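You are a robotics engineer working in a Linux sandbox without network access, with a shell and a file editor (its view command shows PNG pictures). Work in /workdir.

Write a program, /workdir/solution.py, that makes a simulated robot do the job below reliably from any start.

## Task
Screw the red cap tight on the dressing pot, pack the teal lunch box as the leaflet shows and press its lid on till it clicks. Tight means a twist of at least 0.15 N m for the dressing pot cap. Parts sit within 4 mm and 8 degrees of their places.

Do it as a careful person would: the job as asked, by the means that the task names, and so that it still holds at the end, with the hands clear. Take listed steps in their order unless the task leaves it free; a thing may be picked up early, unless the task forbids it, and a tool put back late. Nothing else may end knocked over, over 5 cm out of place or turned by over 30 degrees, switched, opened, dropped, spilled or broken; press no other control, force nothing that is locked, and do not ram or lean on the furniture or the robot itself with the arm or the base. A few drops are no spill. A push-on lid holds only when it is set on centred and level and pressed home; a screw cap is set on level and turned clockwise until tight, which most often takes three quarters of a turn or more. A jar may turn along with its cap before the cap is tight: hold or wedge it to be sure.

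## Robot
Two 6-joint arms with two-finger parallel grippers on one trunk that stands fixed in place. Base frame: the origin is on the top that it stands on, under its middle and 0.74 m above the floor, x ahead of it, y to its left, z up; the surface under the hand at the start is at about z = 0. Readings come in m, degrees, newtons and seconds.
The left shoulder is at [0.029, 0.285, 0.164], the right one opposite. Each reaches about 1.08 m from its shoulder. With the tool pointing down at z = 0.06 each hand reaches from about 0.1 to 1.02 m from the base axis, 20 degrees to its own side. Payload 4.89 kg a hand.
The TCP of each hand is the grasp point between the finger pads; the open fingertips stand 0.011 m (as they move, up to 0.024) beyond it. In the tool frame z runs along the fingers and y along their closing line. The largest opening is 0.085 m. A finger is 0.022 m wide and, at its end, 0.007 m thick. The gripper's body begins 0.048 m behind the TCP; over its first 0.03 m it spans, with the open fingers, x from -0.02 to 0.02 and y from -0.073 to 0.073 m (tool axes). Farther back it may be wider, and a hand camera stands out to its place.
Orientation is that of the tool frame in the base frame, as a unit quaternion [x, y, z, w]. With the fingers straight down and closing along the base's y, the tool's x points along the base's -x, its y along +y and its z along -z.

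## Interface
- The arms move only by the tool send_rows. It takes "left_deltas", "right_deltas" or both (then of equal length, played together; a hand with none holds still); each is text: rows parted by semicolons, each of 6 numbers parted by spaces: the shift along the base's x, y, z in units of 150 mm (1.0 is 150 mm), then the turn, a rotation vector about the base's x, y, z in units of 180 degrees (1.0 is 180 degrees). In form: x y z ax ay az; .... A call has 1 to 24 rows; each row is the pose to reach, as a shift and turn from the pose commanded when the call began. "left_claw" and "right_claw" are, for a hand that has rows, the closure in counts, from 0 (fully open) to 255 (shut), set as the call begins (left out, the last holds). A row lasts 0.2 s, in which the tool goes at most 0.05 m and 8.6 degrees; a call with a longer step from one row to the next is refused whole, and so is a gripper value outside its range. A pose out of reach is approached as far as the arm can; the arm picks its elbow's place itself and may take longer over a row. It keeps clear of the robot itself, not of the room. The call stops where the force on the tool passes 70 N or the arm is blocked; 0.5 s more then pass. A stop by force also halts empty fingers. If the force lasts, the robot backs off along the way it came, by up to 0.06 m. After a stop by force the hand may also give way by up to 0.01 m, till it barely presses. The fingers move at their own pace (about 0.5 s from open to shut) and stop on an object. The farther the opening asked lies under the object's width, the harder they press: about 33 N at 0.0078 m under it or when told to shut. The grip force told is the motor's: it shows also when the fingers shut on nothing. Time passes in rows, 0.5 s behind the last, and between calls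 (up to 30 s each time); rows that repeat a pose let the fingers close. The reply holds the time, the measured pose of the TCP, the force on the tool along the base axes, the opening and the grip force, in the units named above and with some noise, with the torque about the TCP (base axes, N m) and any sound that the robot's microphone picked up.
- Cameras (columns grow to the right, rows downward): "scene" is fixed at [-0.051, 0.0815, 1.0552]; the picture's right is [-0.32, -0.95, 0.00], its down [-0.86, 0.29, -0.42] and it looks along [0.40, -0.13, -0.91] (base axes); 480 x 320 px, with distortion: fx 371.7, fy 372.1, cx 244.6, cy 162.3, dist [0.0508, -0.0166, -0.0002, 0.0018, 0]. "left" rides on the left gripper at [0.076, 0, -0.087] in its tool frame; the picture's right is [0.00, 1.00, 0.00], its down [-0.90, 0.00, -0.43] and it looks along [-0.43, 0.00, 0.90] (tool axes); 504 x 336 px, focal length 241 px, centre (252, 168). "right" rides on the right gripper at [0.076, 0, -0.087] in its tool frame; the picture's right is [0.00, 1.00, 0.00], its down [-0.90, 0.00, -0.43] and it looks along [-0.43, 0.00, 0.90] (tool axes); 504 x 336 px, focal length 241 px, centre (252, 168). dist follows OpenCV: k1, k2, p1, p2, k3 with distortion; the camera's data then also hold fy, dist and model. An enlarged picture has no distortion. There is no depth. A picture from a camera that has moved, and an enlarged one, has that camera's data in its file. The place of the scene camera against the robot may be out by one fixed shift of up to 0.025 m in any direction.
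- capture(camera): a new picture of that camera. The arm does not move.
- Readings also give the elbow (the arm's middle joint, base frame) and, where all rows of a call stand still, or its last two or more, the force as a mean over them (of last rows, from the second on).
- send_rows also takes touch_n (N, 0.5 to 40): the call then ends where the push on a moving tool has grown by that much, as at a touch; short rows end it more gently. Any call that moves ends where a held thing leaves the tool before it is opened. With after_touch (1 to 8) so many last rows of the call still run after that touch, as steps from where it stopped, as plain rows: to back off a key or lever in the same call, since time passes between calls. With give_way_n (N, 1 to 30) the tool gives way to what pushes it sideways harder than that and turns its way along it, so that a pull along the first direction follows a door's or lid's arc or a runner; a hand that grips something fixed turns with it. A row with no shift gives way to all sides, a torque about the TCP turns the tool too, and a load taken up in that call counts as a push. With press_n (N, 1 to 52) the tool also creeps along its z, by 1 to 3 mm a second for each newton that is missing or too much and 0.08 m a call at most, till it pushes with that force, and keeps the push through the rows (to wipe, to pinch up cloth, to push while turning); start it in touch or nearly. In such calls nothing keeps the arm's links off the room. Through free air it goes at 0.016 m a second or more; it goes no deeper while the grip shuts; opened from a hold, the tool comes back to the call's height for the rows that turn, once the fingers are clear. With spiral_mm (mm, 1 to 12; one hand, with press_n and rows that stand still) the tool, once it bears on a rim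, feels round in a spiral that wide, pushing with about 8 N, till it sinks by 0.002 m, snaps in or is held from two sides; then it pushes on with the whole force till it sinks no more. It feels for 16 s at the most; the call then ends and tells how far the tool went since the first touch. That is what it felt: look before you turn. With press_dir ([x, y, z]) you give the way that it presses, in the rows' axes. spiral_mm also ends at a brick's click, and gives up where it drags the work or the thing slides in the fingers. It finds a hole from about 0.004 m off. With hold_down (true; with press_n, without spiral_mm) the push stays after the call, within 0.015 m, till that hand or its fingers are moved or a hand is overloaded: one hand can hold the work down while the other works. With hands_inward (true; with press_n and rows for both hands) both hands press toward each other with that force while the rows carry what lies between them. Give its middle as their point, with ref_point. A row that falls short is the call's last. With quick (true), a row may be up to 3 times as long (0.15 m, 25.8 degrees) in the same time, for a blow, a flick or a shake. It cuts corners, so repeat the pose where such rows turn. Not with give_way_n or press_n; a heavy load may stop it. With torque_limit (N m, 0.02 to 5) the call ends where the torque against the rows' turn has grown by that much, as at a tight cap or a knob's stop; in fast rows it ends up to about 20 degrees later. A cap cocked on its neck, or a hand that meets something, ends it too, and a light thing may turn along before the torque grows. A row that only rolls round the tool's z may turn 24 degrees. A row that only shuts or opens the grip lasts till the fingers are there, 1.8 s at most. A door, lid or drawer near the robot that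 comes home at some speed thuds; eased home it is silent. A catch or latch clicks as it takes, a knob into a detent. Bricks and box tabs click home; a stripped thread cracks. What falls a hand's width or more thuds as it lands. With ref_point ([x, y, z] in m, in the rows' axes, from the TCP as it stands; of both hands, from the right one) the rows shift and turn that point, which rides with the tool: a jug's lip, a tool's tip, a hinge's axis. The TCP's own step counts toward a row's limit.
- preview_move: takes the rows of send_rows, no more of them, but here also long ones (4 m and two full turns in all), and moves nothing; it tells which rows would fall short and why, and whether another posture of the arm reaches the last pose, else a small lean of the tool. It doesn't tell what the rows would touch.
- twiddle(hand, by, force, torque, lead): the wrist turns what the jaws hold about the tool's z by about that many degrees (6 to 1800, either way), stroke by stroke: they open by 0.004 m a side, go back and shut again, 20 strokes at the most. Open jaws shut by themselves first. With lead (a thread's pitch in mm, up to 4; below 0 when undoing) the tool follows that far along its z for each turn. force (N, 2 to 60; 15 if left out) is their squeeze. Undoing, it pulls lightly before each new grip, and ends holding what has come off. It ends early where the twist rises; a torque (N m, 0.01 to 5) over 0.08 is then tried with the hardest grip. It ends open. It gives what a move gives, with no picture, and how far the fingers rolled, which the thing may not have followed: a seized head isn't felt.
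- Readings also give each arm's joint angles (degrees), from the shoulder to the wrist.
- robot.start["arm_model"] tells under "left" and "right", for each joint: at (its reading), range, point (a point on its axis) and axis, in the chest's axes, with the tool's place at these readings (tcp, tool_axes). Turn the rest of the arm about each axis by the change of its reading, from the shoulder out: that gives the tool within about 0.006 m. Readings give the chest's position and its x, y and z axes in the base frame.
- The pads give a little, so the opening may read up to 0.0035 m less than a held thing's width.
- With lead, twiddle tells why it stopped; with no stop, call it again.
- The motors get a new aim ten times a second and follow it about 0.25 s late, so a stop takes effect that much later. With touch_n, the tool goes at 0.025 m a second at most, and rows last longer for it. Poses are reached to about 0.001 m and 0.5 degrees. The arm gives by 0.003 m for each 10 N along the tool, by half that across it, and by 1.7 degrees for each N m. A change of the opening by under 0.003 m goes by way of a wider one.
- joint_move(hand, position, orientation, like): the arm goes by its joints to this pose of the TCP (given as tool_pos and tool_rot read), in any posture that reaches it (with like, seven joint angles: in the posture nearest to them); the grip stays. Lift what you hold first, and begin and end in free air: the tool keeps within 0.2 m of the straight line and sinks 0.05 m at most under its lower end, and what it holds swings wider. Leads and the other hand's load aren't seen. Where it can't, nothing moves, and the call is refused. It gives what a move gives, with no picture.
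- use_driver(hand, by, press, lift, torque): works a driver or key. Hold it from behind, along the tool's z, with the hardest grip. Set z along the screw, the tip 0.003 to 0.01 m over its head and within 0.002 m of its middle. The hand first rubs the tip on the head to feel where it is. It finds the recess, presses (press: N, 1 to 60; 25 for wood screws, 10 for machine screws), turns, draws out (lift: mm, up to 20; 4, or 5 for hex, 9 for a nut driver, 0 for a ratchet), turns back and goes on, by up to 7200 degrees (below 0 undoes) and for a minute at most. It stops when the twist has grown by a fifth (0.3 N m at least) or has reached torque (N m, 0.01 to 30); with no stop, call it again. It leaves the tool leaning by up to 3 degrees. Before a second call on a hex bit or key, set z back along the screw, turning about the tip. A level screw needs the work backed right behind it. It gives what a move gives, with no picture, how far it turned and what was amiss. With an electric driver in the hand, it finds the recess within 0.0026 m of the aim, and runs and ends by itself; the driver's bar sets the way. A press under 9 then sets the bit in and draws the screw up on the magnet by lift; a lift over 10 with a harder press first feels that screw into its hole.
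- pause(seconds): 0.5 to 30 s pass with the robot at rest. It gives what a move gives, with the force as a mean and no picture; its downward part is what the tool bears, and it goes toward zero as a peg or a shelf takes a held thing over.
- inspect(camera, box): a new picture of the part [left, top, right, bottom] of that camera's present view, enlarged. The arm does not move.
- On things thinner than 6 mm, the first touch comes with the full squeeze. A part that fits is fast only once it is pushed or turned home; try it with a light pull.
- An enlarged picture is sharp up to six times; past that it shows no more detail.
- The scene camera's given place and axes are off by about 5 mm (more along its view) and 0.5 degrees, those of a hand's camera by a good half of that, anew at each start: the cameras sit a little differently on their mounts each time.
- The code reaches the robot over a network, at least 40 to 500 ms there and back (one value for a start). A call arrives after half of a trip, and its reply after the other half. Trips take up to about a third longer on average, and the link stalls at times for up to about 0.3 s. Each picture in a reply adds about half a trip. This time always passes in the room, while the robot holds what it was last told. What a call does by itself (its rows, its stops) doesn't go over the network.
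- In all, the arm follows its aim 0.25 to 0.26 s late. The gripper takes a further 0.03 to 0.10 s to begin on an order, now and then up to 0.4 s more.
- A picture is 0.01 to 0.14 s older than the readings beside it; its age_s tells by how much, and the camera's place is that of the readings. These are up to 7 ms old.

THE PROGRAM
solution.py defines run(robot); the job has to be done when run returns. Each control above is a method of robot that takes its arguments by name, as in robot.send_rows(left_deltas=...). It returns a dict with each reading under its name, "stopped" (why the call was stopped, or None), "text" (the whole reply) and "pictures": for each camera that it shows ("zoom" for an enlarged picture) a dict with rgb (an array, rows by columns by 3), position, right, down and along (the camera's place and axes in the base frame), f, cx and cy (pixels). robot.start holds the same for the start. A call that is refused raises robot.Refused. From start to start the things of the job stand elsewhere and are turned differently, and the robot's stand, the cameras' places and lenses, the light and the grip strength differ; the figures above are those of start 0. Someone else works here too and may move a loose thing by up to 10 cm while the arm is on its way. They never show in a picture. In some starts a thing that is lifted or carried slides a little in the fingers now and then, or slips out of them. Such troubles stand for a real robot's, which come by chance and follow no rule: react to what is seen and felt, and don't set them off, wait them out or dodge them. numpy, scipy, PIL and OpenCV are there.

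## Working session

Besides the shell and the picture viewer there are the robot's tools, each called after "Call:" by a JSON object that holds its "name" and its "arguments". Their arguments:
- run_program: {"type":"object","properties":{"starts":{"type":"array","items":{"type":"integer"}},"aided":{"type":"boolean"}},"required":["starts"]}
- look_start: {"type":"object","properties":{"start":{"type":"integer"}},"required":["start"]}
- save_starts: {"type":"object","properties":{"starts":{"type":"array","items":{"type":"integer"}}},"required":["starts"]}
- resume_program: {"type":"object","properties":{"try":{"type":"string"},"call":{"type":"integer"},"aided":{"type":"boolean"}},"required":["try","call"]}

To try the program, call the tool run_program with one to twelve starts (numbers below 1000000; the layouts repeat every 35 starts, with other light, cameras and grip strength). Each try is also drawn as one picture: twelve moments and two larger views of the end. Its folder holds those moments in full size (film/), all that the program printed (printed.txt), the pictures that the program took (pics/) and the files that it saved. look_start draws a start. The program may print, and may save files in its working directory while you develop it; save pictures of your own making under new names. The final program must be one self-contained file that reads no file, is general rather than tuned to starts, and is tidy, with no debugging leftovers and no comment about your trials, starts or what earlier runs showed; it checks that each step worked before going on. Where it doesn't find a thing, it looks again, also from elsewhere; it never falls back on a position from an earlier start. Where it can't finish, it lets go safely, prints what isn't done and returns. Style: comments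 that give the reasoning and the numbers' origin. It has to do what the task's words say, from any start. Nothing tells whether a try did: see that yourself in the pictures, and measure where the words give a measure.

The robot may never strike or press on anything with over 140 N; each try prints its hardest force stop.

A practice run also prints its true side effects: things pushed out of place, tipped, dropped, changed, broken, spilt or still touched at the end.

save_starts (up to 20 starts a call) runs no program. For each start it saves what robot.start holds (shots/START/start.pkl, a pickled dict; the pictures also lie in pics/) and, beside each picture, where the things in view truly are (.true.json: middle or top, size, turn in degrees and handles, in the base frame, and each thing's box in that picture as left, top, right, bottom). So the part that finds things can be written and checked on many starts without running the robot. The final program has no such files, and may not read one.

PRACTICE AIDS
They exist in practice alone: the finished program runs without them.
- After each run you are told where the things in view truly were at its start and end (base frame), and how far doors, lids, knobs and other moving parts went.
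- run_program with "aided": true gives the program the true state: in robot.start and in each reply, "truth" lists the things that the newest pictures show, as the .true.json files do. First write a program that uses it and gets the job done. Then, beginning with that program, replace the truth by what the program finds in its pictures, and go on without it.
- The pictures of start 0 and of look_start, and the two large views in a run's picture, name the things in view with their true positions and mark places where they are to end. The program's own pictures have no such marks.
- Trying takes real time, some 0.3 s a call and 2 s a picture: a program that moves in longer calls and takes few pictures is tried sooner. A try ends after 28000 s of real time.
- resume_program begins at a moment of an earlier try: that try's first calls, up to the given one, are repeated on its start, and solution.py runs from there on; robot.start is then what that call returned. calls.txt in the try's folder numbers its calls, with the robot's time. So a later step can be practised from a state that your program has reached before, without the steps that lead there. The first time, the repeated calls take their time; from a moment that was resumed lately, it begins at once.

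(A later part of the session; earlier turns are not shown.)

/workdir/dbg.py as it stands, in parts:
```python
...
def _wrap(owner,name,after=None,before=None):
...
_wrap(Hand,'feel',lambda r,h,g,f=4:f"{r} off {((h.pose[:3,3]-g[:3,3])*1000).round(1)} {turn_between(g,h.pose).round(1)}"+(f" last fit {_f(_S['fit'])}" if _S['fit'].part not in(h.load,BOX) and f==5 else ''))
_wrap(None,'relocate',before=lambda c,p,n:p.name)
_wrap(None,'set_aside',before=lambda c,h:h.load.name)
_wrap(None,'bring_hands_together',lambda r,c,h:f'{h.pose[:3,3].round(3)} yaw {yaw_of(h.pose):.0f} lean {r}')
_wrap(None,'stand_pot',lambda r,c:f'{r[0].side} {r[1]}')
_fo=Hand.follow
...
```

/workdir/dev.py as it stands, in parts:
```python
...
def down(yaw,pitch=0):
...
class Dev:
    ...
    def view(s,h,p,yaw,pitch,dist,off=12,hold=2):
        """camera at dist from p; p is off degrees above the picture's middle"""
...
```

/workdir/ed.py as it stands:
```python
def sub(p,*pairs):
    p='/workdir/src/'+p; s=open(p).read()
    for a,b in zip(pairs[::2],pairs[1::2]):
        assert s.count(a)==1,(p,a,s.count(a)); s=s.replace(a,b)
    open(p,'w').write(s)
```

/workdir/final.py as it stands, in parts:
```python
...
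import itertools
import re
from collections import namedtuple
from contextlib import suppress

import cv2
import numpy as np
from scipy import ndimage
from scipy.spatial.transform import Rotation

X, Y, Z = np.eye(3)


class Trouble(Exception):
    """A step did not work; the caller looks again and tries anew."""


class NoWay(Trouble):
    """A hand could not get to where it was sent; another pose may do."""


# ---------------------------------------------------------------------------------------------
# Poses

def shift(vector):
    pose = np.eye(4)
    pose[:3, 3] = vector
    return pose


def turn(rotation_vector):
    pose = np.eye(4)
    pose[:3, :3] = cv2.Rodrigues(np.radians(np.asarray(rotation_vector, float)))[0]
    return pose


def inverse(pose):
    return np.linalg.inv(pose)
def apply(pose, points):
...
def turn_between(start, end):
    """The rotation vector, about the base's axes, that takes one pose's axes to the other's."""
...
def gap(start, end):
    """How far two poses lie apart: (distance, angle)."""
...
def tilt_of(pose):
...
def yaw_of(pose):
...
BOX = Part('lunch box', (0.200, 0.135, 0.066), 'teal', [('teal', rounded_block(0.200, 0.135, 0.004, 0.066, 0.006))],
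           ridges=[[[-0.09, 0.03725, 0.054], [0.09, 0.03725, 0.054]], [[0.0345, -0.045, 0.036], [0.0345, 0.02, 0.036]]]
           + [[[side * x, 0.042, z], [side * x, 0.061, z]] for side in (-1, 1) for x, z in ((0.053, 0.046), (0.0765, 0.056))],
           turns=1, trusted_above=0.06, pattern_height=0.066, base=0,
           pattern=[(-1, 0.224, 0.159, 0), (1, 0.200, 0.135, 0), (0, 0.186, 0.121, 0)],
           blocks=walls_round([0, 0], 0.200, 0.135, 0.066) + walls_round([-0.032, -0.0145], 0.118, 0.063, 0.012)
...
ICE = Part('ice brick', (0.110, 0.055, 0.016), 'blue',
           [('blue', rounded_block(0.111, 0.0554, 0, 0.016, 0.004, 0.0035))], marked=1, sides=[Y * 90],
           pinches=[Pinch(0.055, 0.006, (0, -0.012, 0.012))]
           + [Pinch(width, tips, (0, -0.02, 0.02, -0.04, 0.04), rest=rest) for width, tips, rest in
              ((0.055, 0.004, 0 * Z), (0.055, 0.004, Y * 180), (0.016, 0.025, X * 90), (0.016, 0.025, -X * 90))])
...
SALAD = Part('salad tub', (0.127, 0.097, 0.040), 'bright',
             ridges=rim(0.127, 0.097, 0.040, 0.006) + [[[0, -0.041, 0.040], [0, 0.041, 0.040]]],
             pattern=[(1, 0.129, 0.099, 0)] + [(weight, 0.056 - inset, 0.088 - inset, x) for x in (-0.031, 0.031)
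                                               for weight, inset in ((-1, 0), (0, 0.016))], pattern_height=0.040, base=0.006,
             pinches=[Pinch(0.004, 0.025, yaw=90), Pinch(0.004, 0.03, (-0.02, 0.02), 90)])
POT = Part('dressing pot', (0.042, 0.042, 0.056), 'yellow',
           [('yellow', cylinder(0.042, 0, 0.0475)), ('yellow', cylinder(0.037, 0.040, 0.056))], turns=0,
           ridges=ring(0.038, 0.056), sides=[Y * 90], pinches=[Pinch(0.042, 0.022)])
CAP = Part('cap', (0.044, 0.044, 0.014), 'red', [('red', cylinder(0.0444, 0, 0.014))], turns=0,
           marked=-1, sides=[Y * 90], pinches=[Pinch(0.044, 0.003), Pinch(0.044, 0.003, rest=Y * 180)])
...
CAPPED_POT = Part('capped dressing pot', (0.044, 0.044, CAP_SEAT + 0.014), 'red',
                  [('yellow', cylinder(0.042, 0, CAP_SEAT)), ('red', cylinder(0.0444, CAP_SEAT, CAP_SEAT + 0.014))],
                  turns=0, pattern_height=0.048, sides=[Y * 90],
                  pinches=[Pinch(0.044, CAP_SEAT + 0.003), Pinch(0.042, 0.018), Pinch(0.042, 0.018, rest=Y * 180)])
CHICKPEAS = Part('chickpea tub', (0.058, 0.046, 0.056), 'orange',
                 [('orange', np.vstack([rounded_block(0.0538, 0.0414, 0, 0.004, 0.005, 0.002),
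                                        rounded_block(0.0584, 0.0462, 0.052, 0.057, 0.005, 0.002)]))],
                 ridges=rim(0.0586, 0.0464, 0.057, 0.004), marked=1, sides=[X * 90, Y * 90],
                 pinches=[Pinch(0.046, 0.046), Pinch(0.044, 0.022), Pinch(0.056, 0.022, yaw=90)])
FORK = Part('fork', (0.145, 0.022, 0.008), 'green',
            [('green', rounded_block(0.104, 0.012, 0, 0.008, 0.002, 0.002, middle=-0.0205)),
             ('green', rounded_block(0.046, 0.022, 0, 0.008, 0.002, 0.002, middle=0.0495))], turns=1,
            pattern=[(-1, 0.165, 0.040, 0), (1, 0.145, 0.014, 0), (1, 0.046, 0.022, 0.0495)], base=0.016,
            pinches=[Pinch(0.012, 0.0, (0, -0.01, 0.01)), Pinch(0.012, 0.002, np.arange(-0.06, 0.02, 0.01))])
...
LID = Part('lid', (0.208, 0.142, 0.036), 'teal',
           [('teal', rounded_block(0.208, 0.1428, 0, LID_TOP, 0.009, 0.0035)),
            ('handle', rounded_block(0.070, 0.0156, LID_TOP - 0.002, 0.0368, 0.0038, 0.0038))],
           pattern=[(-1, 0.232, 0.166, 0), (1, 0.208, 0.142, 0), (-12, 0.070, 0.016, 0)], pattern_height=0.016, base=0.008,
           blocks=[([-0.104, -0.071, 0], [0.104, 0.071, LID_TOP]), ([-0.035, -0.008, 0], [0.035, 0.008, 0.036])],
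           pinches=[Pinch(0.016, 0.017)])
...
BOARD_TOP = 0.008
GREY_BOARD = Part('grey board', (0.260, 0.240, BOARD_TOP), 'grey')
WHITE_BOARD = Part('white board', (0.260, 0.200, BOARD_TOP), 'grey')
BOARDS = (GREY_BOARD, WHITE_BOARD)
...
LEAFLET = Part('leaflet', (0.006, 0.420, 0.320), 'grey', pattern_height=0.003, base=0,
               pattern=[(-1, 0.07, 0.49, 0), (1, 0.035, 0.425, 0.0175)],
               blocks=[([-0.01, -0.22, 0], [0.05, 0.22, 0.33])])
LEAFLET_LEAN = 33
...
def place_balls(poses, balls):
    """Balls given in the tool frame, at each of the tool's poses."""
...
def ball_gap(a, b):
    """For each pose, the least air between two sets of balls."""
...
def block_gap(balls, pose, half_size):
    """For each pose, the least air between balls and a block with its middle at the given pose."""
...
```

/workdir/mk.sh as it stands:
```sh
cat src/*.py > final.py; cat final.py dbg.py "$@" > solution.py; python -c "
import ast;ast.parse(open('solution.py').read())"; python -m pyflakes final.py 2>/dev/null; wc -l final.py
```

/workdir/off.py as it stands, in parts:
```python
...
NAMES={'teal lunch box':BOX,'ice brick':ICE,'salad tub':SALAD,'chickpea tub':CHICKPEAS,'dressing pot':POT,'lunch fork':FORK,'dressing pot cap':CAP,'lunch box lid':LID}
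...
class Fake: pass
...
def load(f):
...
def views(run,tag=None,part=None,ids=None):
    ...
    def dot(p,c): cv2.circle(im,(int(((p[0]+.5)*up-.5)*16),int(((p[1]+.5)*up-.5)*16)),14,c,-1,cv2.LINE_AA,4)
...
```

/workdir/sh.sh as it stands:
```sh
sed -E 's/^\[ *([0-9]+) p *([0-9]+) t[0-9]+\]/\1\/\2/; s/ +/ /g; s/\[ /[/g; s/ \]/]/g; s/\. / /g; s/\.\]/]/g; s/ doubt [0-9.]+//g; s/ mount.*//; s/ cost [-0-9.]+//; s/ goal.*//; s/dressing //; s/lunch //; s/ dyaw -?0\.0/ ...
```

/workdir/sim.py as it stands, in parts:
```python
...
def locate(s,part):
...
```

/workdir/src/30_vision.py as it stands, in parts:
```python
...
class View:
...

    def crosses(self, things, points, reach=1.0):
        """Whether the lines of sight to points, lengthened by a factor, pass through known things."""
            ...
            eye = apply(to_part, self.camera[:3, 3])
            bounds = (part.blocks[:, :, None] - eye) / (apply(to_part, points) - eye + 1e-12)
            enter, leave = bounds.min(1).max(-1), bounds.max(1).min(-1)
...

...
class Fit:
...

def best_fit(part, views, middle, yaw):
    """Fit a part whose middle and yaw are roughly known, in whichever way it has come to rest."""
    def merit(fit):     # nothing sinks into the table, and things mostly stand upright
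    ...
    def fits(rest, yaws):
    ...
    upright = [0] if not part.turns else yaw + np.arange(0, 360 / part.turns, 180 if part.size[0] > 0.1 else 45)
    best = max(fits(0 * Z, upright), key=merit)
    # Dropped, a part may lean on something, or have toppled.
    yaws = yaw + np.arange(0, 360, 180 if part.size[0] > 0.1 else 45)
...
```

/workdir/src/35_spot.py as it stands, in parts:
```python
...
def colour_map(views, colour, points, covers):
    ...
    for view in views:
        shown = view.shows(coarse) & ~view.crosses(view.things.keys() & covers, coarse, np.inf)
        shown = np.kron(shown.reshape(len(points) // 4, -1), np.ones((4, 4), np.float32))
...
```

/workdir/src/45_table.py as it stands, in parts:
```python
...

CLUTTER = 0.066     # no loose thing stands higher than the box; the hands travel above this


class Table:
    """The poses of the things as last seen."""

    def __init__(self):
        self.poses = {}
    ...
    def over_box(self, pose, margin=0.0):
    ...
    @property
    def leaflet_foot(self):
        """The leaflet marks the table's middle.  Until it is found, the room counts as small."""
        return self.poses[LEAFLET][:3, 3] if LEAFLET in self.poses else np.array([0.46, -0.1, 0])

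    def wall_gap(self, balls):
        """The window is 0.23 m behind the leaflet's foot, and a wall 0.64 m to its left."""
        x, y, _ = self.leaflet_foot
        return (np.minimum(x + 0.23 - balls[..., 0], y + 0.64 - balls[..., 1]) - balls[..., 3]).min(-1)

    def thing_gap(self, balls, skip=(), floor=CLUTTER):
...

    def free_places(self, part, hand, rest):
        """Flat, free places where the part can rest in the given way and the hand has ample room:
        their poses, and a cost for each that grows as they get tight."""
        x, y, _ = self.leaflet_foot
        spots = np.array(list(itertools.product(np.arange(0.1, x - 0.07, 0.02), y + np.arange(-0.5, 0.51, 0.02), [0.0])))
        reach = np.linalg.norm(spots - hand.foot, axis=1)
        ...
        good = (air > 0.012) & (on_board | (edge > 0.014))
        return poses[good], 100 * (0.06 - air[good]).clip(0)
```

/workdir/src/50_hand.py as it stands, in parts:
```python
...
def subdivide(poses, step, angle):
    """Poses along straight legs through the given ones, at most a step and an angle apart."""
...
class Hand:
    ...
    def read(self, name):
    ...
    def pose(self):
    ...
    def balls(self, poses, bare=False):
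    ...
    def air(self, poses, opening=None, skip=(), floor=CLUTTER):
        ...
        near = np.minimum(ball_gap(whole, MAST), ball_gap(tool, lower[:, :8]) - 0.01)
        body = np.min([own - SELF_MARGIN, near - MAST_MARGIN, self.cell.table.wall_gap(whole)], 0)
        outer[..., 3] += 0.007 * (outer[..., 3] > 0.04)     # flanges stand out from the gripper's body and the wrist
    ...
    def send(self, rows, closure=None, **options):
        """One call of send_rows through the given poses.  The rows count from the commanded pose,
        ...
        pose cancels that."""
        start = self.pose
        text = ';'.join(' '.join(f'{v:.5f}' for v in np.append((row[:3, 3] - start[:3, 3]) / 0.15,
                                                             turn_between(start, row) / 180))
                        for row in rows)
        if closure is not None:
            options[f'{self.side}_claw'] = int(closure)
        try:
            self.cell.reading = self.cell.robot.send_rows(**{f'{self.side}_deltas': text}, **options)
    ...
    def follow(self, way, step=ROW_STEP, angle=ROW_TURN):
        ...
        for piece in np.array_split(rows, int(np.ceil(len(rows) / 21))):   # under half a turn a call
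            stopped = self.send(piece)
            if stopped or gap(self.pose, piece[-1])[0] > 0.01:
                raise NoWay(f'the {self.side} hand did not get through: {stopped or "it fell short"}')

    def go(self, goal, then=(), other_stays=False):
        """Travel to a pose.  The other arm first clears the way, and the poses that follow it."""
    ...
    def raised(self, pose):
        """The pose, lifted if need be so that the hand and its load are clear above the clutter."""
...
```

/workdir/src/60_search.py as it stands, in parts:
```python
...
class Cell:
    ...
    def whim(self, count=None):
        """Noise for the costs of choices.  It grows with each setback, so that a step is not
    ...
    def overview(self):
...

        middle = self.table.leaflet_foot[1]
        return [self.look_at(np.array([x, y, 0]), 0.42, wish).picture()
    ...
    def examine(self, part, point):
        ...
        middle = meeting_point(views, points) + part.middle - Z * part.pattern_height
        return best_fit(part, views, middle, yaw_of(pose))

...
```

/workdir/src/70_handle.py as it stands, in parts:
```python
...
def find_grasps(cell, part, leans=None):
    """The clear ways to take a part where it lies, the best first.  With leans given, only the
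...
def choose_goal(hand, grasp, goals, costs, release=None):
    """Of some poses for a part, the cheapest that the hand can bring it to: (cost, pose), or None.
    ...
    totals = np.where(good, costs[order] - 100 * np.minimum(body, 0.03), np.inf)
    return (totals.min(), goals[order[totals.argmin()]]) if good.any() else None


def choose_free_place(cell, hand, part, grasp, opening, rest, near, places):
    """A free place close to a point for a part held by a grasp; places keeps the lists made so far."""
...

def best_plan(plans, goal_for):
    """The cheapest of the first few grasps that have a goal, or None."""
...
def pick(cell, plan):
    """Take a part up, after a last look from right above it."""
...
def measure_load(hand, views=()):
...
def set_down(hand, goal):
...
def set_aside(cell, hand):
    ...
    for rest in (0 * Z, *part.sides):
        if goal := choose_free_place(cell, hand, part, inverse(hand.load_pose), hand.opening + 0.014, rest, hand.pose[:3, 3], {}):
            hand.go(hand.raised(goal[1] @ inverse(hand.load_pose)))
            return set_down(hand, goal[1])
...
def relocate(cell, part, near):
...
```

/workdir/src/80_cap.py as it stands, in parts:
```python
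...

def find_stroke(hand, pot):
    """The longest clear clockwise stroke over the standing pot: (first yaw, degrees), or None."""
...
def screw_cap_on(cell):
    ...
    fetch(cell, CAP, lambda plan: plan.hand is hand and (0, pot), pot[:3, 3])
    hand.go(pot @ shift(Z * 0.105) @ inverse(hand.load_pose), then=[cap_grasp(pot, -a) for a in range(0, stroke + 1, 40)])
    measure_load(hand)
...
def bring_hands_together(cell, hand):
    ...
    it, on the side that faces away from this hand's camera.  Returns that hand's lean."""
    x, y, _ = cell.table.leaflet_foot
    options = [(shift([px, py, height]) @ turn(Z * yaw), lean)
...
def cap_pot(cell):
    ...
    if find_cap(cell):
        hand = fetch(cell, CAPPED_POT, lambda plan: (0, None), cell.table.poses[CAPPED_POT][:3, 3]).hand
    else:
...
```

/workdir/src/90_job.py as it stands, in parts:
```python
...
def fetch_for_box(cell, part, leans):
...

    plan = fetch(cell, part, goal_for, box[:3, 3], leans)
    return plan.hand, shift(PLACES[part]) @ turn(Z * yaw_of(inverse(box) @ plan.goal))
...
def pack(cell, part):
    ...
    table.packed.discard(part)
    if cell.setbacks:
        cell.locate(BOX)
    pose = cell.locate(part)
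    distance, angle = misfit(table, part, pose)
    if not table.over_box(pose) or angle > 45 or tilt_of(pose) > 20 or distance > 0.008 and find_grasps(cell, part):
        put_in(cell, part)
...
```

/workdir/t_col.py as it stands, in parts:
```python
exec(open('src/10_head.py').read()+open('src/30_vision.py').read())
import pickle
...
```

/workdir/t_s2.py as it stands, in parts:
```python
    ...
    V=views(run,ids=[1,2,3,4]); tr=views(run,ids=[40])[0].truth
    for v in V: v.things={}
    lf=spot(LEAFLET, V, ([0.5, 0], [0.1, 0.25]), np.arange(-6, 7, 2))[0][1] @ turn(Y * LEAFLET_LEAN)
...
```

View /workdir/v/a.png

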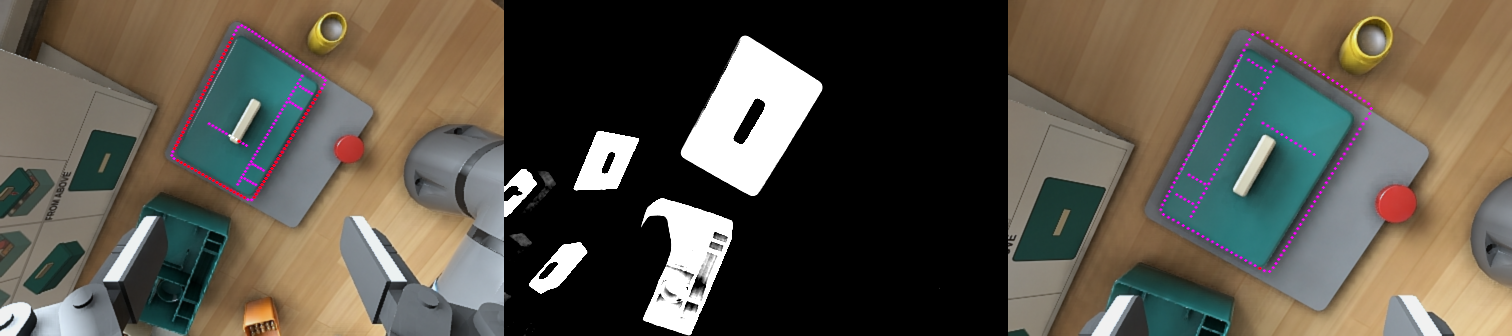

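```bash
cd /workdir; export OMP_NUM_THREADS=1 OPENBLAS_NUM_THREADS=1; sed -i 's/^    for v in V: v.things={}/    for v in V: v.things={}; v.hand.mount=np.eye(4)/' t_s2.py; python t_s2.py 025_start{12,11,17} 024_start{12,14}
python - <<'EOF'
from ed import sub
sub('30_vision.py','''    def crosses(self, things, points, reach=1.0):''','''    def crosses(self, things, points, reach=1.0, margin=0.0):''',
'''            bounds = (part.blocks[:, :, None] - eye) / (apply(to_part, points) - eye + 1e-12)''',
'''            bounds = ((part.blocks + [[-margin], [margin]])[:, :, None] - eye) / (apply(to_part, points) - eye + 1e-12)''')
sub('35_spot.py','view.crosses(view.things.keys() & covers, coarse, np.inf)','view.crosses(view.things.keys() & covers, coarse, np.inf, 0.01)')
EOF
echo; python t_s2.py 025_start{12,6,7,8,11,15,16,17} 023_start{0,2,3,4} 024_start{1,5,9,13,14}
```

```text
start12 foot [ 0.53 -0.06] lid 0.84* 0.34 0.33 box 0.54o 0.52* 0.38
start11 foot [ 0.528 -0.022] lid 0.80* 0.32 0.31 box 0.42* 0.33o 0.25
start17 foot [0.518 0.125] lid 0.77* 0.36 0.32 box 0.51* 0.27 0.26
start12 foot [ 0.528 -0.06 ] lid 0.83* 0.34 0.33 box 0.54o 0.52* 0.38
start14 foot [0.52  0.108] lid 0.75* 0.32 0.28 box 0.46* 0.28o 0.26

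start12 foot [ 0.53 -0.06] lid 0.84* 0.34 0.33 box 0.53* 0.29 0.29
start6 foot [0.51 0.  ] lid 0.86* 0.34 0.33 box 0.66* 0.39 0.37
start7 foot [ 0.515 -0.065] lid 0.87* 0.34 0.33 box 0.64* 0.40 0.38
start8 foot [ 0.51  -0.045] lid 0.88* 0.36 0.34 box 0.65* 0.28 0.27
start11 foot [ 0.528 -0.022] lid 0.80* 0.32 0.32 box 0.42* 0.25 0.22
start15 foot [ 0.51 -0.1 ] lid 0.73* 0.35 0.29 box 0.56* 0.29 0.29
start16 foot [ 0.515 -0.048] lid 0.87* 0.35 0.34 box 0.55* 0.33 0.27
start17 foot [0.518 0.125] lid 0.77* 0.36 0.32 box 0.48* 0.27 0.24
start0 foot [ 0.462 -0.008] lid 0.88* 0.36 0.35 box 0.59* 0.39 0.34
start2 foot [0.512 0.078] lid 0.82* 0.35 0.33 box 0.60* 0.52 0.41
start3 foot [0.47  0.032] lid 0.82* 0.35 0.33 box 0.62* 0.26 0.23
start4 foot [ 0.478 -0.072] lid 0.91* 0.35 0.34 box 0.53* 0.26 0.23
start1 foot [0.51  0.098] lid 0.84* 0.35 0.30 box 0.59* 0.24 0.23
start5 foot [0.515 0.012] lid 0.84* 0.35 0.34 box 0.48* 0.25 0.24
start9 foot [ 0.507 -0.045] lid 0.73* 0.34 0.30 box 0.53* 0.32 0.26
start13 foot [ 0.515 -0.065] lid 0.83* 0.35 0.34 box 0.58* 0.39 0.37
start14 foot [0.52  0.108] lid 0.75* 0.32 0.28 box 0.46* 0.26 0.25
```

```bash
cd /workdir; cat sim.py; grep -E "pick|stand_pot" runs/025_start7/log.txt | sh sh.sh | head -5
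```

```text
# kinematic stand-in: perfect motion, perfect sight; tests the planning only
exec(open('off.py').read())
import collections
def rest(part,xy,yaw,boards,lying=False):
    R=turn(Z*yaw)@(turn(Y*90) if lying else np.eye(4))@shift(-part.middle); P=apply(R,part.hull); R[2,3]-=P[:,2].min(); P=apply(R,part.hull); P=P[P[:,2]<0.004]
    P=np.vstack([P*s+P.mean(0)*(1-s) for s in np.linspace(0,1,12)]); W=P+[*xy,0]
    h=np.max([(np.abs(apply(inverse(b),W)[:,:2])<q.size[:2]/2).all(1)*0.008 for q,b in boards.items()],0)
    from scipy.optimize import linprog
    r=linprog([1,0,0],A_ub=-np.c_[np.ones(len(P)),P[:,:2]],b_ub=-h,bounds=[(None,None)]*3).x
    return shift([*xy,r[0]])@turn(np.degrees([r[2],-r[1],0]))@R
def layout(seed):
    g=np.random.default_rng(seed); u=g.uniform
    while True:
        ly=u(-0.1,0.1); lx=g.choice([0.606,0.606,0.56]); P={}
        P[LEAFLET]=shift([lx-0.09,ly,0])@turn(Y*LEAFLET_LEAN)
        B={GREY_BOARD:shift([lx-0.25,ly-0.265,0])@turn(Z*u(-4,4)),WHITE_BOARD:shift([lx-0.25-u(0,.03),ly+0.25+u(0,.03),0])@turn(Z*u(-10,5))}; P.update(B)
        P[BOX]=shift([u(0.18,0.385),ly+u(-.06,.07),0])@turn(Z*u(0,360))
        P[FORK]=B[WHITE_BOARD]@shift([-0.024,0,0.016])@turn(-Z*90)
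        def free(p,T):
            b=place_balls(T[None],p.balls)*[1,1,0,1]
            if ball_gap(b,np.array([[0,0,0,.07],[.06,.42,0,.1],[.06,-.42,0,.1]]))[0]<0.01 or (b[0,:,0]+b[0,:,3]).max()>lx-0.09 and np.abs(b[0,:,1]-ly).min()<0.23: return False
            return all(block_gap(b,shift(U[:3,3]*[1,1,0])@turn(Z*yaw_of(U)),q.size/2*[1,1,9])[0]>0.012 for q,U in P.items() if q not in(LEAFLET,*BOARDS) and q is not p)
        if not free(BOX,P[BOX]) or min(block_gap(place_balls(P[BOX][None],BOX.balls)*[1,1,0,1],U,q.size/2)[0] for q,U in B.items())<0: continue
        R={LID:(.3,.43,ly-.42,ly-.2),SALAD:(.36,.5,ly+.15,ly+.37),ICE:(.04,.35,ly+.1,ly+.36),CHICKPEAS:(.06,.42,-.35,.1),POT:(0,.46,-.48,-.03),CAP:(.02,.42,-.49,-.05)}
        for p,(a,b,c,d) in R.items():
            for _ in range(100):
                T=rest(p,(u(a,b),u(c,d)),u(0,360),B,p in(POT,) and u()<0.2 or p is CHICKPEAS and u()<0.1)
                if free(p,T): P[p]=T; break
            else: break
        else: return P
class Robot:
    class Refused(Exception): pass
    def __init__(s):
        s.rows=0; s.start={'stopped':None,'text':'heard: snap','time':0}; s.least=9
        for side,y in(('left',.24),('right',-.24)): setpose(Fake_(s.start),side,pointing_down([.32,y,.38],0),0.085); s.start[side+'_grip_force']=0; s.start[side+'_wrist_torque']=[0,0,0.4]; s.start[side+'_ft_force']=[0,0,0]
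    def pause(s,**k): return s.start
    def send_rows(s,**k):
        side='left' if 'left_deltas' in k else 'right'; h=s.cell.hands[side]; T0=h.pose; Ts=[]
        for row in k[side+'_deltas'].split(';'):
            v=np.array(row.split(),float); T=turn(v[3:]*180)@T0; T[:3,3]=T0[:3,3]+v[:3]*0.15; Ts.append(T)
        s.rows+=len(Ts)+3; assert len(Ts)<=24
        for a,b in zip([T0]+Ts,Ts):
            d,an=gap(a,b); assert d<=0.05 and (an<=8.6 or d<0.001 and an<=24),(d,an)
        op=h.opening if side+'_claw' not in k else 0.085*(1-k[side+'_claw']/255)
        setpose(s.cell,side,Ts[-1],op); s.start['stopped']='torque' if 'torque_limit' in k else None
        if not solve_arm(side,np.array(Ts))[1].all(): EV.append('OUT OF REACH '+where())
        return s.start
class Fake_:
    def __init__(s,r): s.reading=r
def where():
    import inspect; return '<'.join(f.function for f in inspect.stack(0)[2:9] if f.function not in('w','send','persist','run','<module>','one','send_rows'))
class Fit:
    def __init__(s,part,views,guess,*a,**k): s.part,s.pose,s.share,s.shares,s.doubt,s.hits=part,guess,1.0,np.ones(2),np.zeros(6),100
Hand.picture=lambda s,p=None:View(s)
def _grasp(s,w): s.cell.reading[s.side+'_opening']=w; s.grip=w
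Hand.grasp=_grasp
_feel=Hand.feel
def feel(s,goal,force=4):
    if s.load and 'set_down' in where2(): goal=shift(Z*0.02)@goal
    w=where2()
    if 'screw_cap_on' in w[1] or 'seat_lid' in w[1]: _feel(s,shift(Z*0.012)@goal,force); return True
    if 'touch_top' in w[1]: _feel(s,shift(Z*0.008)@goal,force); return True
    return _feel(s,goal,force)
def where2():
    import inspect; return [f.function for f in inspect.stack(0)[1:4]]
Hand.feel=feel
def locate(s,part):
    pose=s.table.poses[part]; p=apply(pose,part.middle)
    for k in range(2): s.look_at(p,0.18+0.8*part.radius,lambda a,d:0,(part,))
    return pose
Cell.locate=locate
import itertools as _it; _tw=_it.cycle([0,0.3])
def read_twist(h): return next(_tw)
_pi=release
def release(h,p):
    if p<0.01: RISE.append((h.load.name[:4],round(180-tilt_of(h.pose)),round(1000*apply(h.pose,Z*fingertip(h.opening))[2])))
    _pi(h,p)
RISE=[]
_rel=relocate
def relocate(c,p,*a,**k): EV.append('reloc '+p.name); return _rel(c,p,*a,**k)
def one(seed,verbose=False):
    global EV,CELL_
    EV=[]; r=Robot(); out=[]
    def explore(c): r.cell=c; c.table.poses=layout(seed); globals()['CELL_']=c
    Cell.explore=explore
    def pr(t): 
        import traceback; e=sys.exc_info()[1]
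        EV.append(t+(' @'+'>'.join(f.name for f in traceback.extract_tb(e.__traceback__)[1:]) if e else ''))
    globals()['print']=pr
    t0=time.time()
    try: run(r)
    finally: del globals()['print']
    return EV,r.rows*0.2,time.time()-t0
if __name__=='__main__' and len(sys.argv)>1:
    ok=0;n=0
    for seed in range(int(sys.argv[1]),int(sys.argv[2])):
        ev,t,cpu=one(seed); good='packed and shut' in ev[-1]; ok+=good; n+=1
        ev=[e.replace('Setback: ','!') for e in ev if 'packed and shut' not in e]; C=collections.Counter(ev)
        if any(not e.startswith('reloc') for e in ev) or len(sys.argv)>3: print(seed,'ok' if good else 'FAIL',f'{t:.0f}s cpu {cpu:.0f}',[f'{v}x {k[:130]}' for k,v in C.items()],flush=True)
    print(ok,'of',n,sorted(collections.Counter(RISE).items()))
87/50 stand_pot right (np.int64(300), 100)
87/50 pick cap right lean 15 open 0.068 tool yaw 118
98/51 pick grip 0.0441 20.4
114/56 pick cap right lean 0 open 0.068 tool yaw -50
123/57 pick grip 0.0443 20.3
```

```bash
cd /workdir; cp -r src src_025; python - <<'EOF'
from ed import sub
sub('45_table.py','''CLUTTER = 0.066     # no loose thing stands higher than the box; the hands travel above this
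''','''CLUTTER = 0.066     # no loose thing stands higher than the box; the hands travel above this
# The room as triangulated from pictures, with 0.02 m or more to spare: (low corner, high corner)
# from the table's landmark, of the window, the left wall with its knob, the shelf on the right,
# the side table behind the left arm, and the jug on it.
FURNITURE = np.array([([0.23, -2, -1], [2, 2, 2]), ([-2, 0.9, -1], [2, 2, 2]), ([0.01, -2, 0.66], [2, -0.68, 2]),
                      ([-2, 0.5, -1], [-0.645, 2, 0.15]), ([-2, 0.53, -1], [-0.69, 2, 0.35])])
''',
'''    def leaflet_foot(self):
        """The leaflet marks the table's middle.  Until it is found, the room counts as small."""
        return self.poses[LEAFLET][:3, 3] if LEAFLET in self.poses else np.array([0.46, -0.1, 0])

    def wall_gap(self, balls):
        """The window is 0.23 m behind the leaflet's foot, and a wall 0.64 m to its left."""
        x, y, _ = self.leaflet_foot
        return (np.minimum(x + 0.23 - balls[..., 0], y + 0.64 - balls[..., 1]) - balls[..., 3]).min(-1)
''','''    def landmark(self):
        """Where the table's middle line passes the leaflet's foot.  The leaflet stands about on
        that line and the boards lie to its sides; in doubt, the side table counts as near."""
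        if LEAFLET not in self.poses:
            return np.array([0.46, -0.1, 0])
        sideways = min(self.poses[part][1, 3] - y for part, y in ((LEAFLET, 0), (GREY_BOARD, -0.265), (WHITE_BOARD, 0.25)))
        return np.array([self.poses[LEAFLET][0, 3], sideways, 0])

    def furniture_gap(self, balls):
        return np.min([block_gap(balls, shift((low + high) / 2), (high - low) / 2) for low, high in FURNITURE + self.landmark], 0)
''',
'''    def free_places(self, part, hand, rest):
        """Flat, free places where the part can rest in the given way and the hand has ample room:
        their poses, and a cost for each that grows as they get tight."""
        x, y, _ = self.leaflet_foot
''','''    def free_places(self, part, hand, rest, near):
        """Flat, free places where the part can rest in the given way and the hand has ample room:
        their poses, and a cost for each that grows as they get tight or far from a point."""
        x, y, _ = self.landmark
''',
'''        return poses[good], 100 * (0.06 - air[good]).clip(0)
''','''        costs = 100 * (0.06 - air).clip(0) + 12 * np.linalg.norm(poses[:, :3, 3] - near, axis=1) + hand.cell.whim(len(poses)) / 3
        return poses[good], costs[good]
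''')
sub('50_hand.py','self.cell.table.wall_gap(whole)','self.cell.table.furniture_gap(whole)',
'''            stopped = self.send(piece)
            if stopped or gap(self.pose, piece[-1])[0] > 0.01:
''','''            start = self.pose
            stopped = self.send(piece)
            if stopped or gap(self.pose, piece[-1])[0] > 0.01:
                # Three rows back the way it came, so that the arm is off whatever it met.
                reached = np.argmin([np.dot(gap(self.pose, row), [1 / step, 1 / angle]) for row in piece])
                self.send(subdivide([self.pose] + [start, *piece[:reached]][:-4:-1], step, angle))
''')
sub('60_search.py','self.table.leaflet_foot[1]','self.table.landmark[1]',
'''        return best_fit(part, views, middle, yaw_of(pose))''','''        return best_fit(part, views, middle, yaw_of(pose), self.table.poses.get(part, pose))''')
sub('30_vision.py','''def best_fit(part, views, middle, yaw):
    """Fit a part whose middle and yaw are roughly known, in whichever way it has come to rest."""''',
'''def best_fit(part, views, middle, yaw, last_pose):
    """Fit a part whose middle and yaw are roughly known, in whichever way it has come to rest.
    Of poses that look alike, the one like its last pose wins, as it is tried first."""''',
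'''    best = max(fits(0 * Z, upright), key=merit)
''','''    best = max(fits(0 * Z, upright) + fits(turn_between(np.eye(4), last_pose), [0]), key=merit)
''')
s=open('src/70_handle.py').read()
a=s.index('def choose_free_place'); b=s.index('def best_plan'); s=s[:a]+s[b:]
a=s.index('def relocate')
s=s[:a]+'''def plan_move(cell, part, find):
    """A plan to move a part to a free place near the box, where both hands have room.  It is to
    lie upright there so that find() succeeds, or else so that the next move can stand it up."""
    poses, grasps = cell.table.poses, find_grasps(cell, part)
    for rest in (0 * Z, *part.sides):
        places = {hand: cell.table.free_places(part, hand, rest, poses[BOX][:3, 3]) for hand in cell.hands.values()}
        for _ in range(10):
            plan = best_plan(grasps, lambda plan: choose_goal(plan.hand, plan.grasp, *places[plan.hand], (part, plan.width + 0.014)))
            if not plan:
                break
            pose, poses[part] = poses[part], plan.goal
            usable = rest.any() or find()
            poses[part] = pose
            if usable:
                return plan
            for goals, costs in places.values():
                costs[np.linalg.norm((goals - plan.goal)[:, :2, 3], axis=1) < 0.07] = np.inf
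    raise Trouble(f'the {part.name} cannot be moved to where it is needed')


def arrange(cell, part, find):
    """Return the way to do the next step that find() gives.  While there is none, because the part
    has toppled or lies awkwardly, move it."""
    for _ in range(5):
        if found := find():
            return found
        plan = plan_move(cell, part, find)
        pick(cell, plan)
        plan.hand.go(plan.hand.raised(plan.goal @ plan.grasp))
        measure_load(plan.hand)
        set_down(plan.hand, plan.goal)
        cell.locate(part)
    raise Trouble(f'the {part.name} does not come to lie as it is needed')


def fetch(cell, part, goal_for, leans=(0,)):
    """Take a part from its top, by a grasp that has a goal.  Returns the plan."""
    plan = arrange(cell, part, lambda: best_plan(find_grasps(cell, part, leans), goal_for))
    pick(cell, plan)
    return plan


'''
open('src/70_handle.py','w').write(s)
sub('70_handle.py','''        if goal := choose_free_place(cell, hand, part, inverse(hand.load_pose), hand.opening + 0.014, rest, hand.pose[:3, 3], {}):
''','''        places = cell.table.free_places(part, hand, rest, hand.pose[:3, 3])
        if goal := choose_goal(hand, inverse(hand.load_pose), *places, (part, hand.opening + 0.014)):
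''',
'''    return (totals.min(), goals[order[totals.argmin()]]) if good.any() else None''','''    return (totals.min(), goals[order[totals.argmin()]]) if totals.min() < np.inf else None''')
s=open('src/80_cap.py').read()
a=s.index('def find_stroke'); b=s.index('    hand.go(pot @ shift(Z * 0.105)')
s=s[:a]+'''def find_strokes(cell):
    """For each hand that can turn over the pot, its longest clear stroke: (first yaw, degrees)."""
    pot, strokes = cell.table.poses[POT], {}
    yaws = np.arange(0, 360, 10)
    tools = np.array([cap_grasp(shift(pot[:3, 3]), yaw) for yaw in yaws])
    for hand in cell.hands.values() if tilt_of(pot) < 2.5 and pot[2, 3] < 2 * BOARD_TOP else ():
        body, things = hand.air(tools, 0.06, (POT, CAP), 0)
        air = np.min([body, things - 0.003, hand.air(shift(Z * 0.06) @ tools, 0.06)[0]], 0)
        for steps in range(8, 17, 2):
            least = np.min([np.roll(air, k) for k in range(-1, steps + 2)], 0)
            if least.max() > 0:
                strokes[hand] = yaws[least.argmax()], 10 * steps
    return strokes


def screw_cap_on(cell):
    """Set the cap on the standing pot and run it down.  Ends with the capped pot in a hand."""
    cell.locate(POT)
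    strokes = arrange(cell, POT, lambda: find_strokes(cell))
    hand = fetch(cell, CAP, lambda plan: plan.hand in strokes and (-strokes[plan.hand][1] / 40, None)).hand
    yaw, stroke = strokes[hand]
    pot = shift(cell.table.poses[POT][:3, 3]) @ turn(Z * yaw)
'''+s[b:]
open('src/80_cap.py','w').write(s)
sub('80_cap.py','cell.table.leaflet_foot','cell.table.landmark','lambda plan: (0, None), cell.table.poses[CAPPED_POT][:3, 3]).hand','lambda plan: (0, None)).hand')
sub('90_job.py','fetch(cell, part, goal_for, box[:3, 3], leans)','fetch(cell, part, goal_for, leans)',
'''    if cell.setbacks:
        if table.over_box(cell.locate(LID), 0.06) and apply(table.poses[LID], LID.corners)[:, 2].max() > CLUTTER:
            relocate(cell, LID, table.poses[LID][:3, 3])
        check_packing(cell)
''','''    if cell.setbacks:       # if it lies on the box, it comes off again: it may have disturbed the parts
        cell.locate(LID)
        arrange(cell, LID, lambda: not table.over_box(table.poses[LID], 0.06) or apply(table.poses[LID], LID.corners)[:, 2].max() < CLUTTER)
        check_packing(cell)
''')
s=open('dbg.py').read()
s=s.replace("_wrap(None,'relocate',before=lambda c,p,n:p.name)","_wrap(None,'plan_move',before=lambda c,p,n:p.name)").replace("_wrap(None,'stand_pot',lambda r,c:f'{r[0].side} {r[1]}')","_wrap(None,'find_strokes',lambda r,c:{h.side:(int(s[0]),s[1]) for h,s in r.items()})")
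open('dbg.py','w').write(s)
s=open('sim.py').read()
s=s.replace("_rel=relocate\ndef relocate(","_rel=plan_move\ndef plan_move(")
s=s.replace("class Robot:",'''import re
REAL={}
for line in open('v/starts.txt'):
    if line[0]!=' ': cur=REAL.setdefault(int(line.split()[0]),{})
    else:
        m=re.match(r'\\s+(.*?) (\\[.*?\\]) (\\[.*?\\]) (\\S+) (\\S+)',line); cur[m[1].strip()]=(eval(m[2]),float(m[4]),float(m[5]))
for k,extra in eval(open('v/extra.txt').read()).items(): REAL[k]={**extra,**REAL[k]}
_layout=layout
def layout(seed):
    """seeds from 1000: real layout seed%100; from 1100 on with one or two things moved"""
    if seed<1000: return _layout(seed)
    g=np.random.default_rng(seed); u=g.uniform; R=REAL[seed%100]; P={}
    lx,ly,_=R['lunch box leafle'][0]; P[LEAFLET]=shift([lx-0.094,ly,0])@turn(Y*LEAFLET_LEAN)
    B={}
    for b,n,y in((GREY_BOARD,'grey lunch box b',-0.265),(WHITE_BOARD,'white lunch box',0.25)):
        c,yaw,_=R.get(n,([lx-0.25,ly+y,0],-90,0)); B[b]=shift([c[0],c[1],0])@turn(Z*(yaw+90))
    P.update(B)
    def free(p,T):
        b=place_balls(T[None],p.balls)*[1,1,0,1]
        if ball_gap(b,np.array([[0,0,0,.07],[.06,.42,0,.1],[.06,-.42,0,.1]]))[0]<0.01 or (b[0,:,0]-b[0,:,3]).min()<-0.02 or (b[0,:,0]+b[0,:,3]).max()>lx-0.094 and np.abs(b[0,:,1]-ly).min()<0.23: return False
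        if p is BOX and min(block_gap(b,U,q.size/2)[0] for q,U in B.items())<0: return False
        return all(block_gap(b,shift(U[:3,3]*[1,1,0])@turn(Z*yaw_of(U)),q.size/2*[1,1,9])[0]>0.008 for q,U in P.items() if q not in(LEAFLET,*BOARDS) and q is not p)
    P[FORK]=B[WHITE_BOARD]@shift([-0.024,0,0.016])@turn(-Z*90); lying={}
    for n,p in NAMES.items():
        if n in R and p is not FORK: c,yaw,t=R[n]; lying[p]=t>60; P[p]=rest(p,c[:2],yaw,B,t>60)
    for n,p in NAMES.items():
        while p not in P:
            T=rest(p,(u(.1,.4),u(-.4,.3)),u(0,360),B)
            if free(p,T): P[p]=T
    if seed>=1100:
        for p in g.choice([BOX,BOX,LID,ICE,SALAD,CHICKPEAS,POT,CAP,CAP],2):
            for _ in range(30):
                T=rest(p,apply(P[p],p.middle)[:2]+apply(turn(Z*u(0,360)),X*u(0.03,0.1))[:2],yaw_of(P[p])+u(-10,10),B,lying.get(p,False))
                if free(p,T): P[p]=T; break
    return P
class Robot:''')
s=s.replace("for seed in range(int(sys.argv[1]),int(sys.argv[2])):","for seed in [k for k in range(int(sys.argv[1]),int(sys.argv[2])) if k<1000 or k%100<23]:")
open('sim.py','w').write(s)
EOF
cat > t_extra.py <<'EOF'
import pickle,glob,re
out={}
for d in sorted(glob.glob('runs/02[3456]_start*')):
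    k=int(d.split('start')[1])
    try: V=pickle.load(open(d+'/views.pkl','rb'))['views']
    except Exception as e: continue
    tr=V[min(len(V)-1,30)]['truth']
    out.setdefault(k,{}).update({n[:16].strip():(list(map(float,t['centre'])),float(t['yaw']),float(t['tilt'])) for n,t in tr.items()})
open('v/extra.txt','w').write(repr(out))
EOF
export OMP_NUM_THREADS=1 OPENBLAS_NUM_THREADS=1; python t_extra.py; sh mk.sh; (timeout 560 python sim.py 1000 1012 v > v/s1.txt 2>&1 &  timeout 560 python sim.py 1012 1023 v > v/s2.txt 2>&1; wait); cut -c1-260 v/s1.txt v/s2.txt
```

```text
1998 final.py
1000 ok 395s cpu 26 ['2x reloc dressing pot', '1x reloc cap']
1001 ok 306s cpu 15 []
1002 ok 367s cpu 43 ['1x reloc dressing pot']
1003 ok 355s cpu 27 ['1x reloc chickpea tub']
1004 ok 338s cpu 26 []
1005 ok 357s cpu 52 ['1x reloc cap']
1006 ok 367s cpu 43 ['1x reloc dressing pot']
1007 ok 376s cpu 25 ['1x reloc cap', '1x reloc chickpea tub']
1008 ok 353s cpu 22 ['1x reloc cap']
1009 ok 370s cpu 24 ['1x reloc dressing pot', '1x reloc cap']
1010 ok 356s cpu 45 ['1x reloc dressing pot']
1011 ok 346s cpu 18 ['1x reloc dressing pot']
12 of 12 [(('capp', 0, 51), 12), (('chic', 0, 63), 11), (('chic', 15, 65), 1), (('fork', 0, 64), 12), (('ice ', 0, 22), 12), (('sala', 0, 41), 11), (('sala', 30, 47), 1)]
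1012 ok 336s cpu 21 ['1x reloc cap']
1013 ok 349s cpu 21 ['1x reloc cap']
1014 ok 322s cpu 16 []
1015 ok 390s cpu 25 ['1x reloc dressing pot', '1x reloc cap']
1016 ok 337s cpu 44 ['1x reloc cap']
1017 ok 390s cpu 36 ['2x reloc dressing pot']
1018 ok 334s cpu 21 []
1019 ok 347s cpu 20 []
1020 ok 349s cpu 21 ['1x reloc cap']
1021 ok 326s cpu 17 ['1x reloc dressing pot']
1022 ok 352s cpu 23 ['1x reloc cap']
11 of 11 [(('capp', 0, 51), 11), (('chic', 0, 63), 11), (('fork', 0, 64), 11), (('ice ', 0, 22), 11), (('sala', 0, 41), 11)]
```

```bash
cd /workdir; python - <<'EOF'
from ed import sub
sub('30_vision.py',"    Of poses that look alike, the one like its last pose wins, as it is tried first.","    Its last pose is among the first guesses, which tells apart poses that look alike.")
EOF
sh mk.sh; export OMP_NUM_THREADS=1 OPENBLAS_NUM_THREADS=1; nohup python sim.py 1100 1500 > v/sim3.txt 2>&1 &
```

```text
1998 final.py
```

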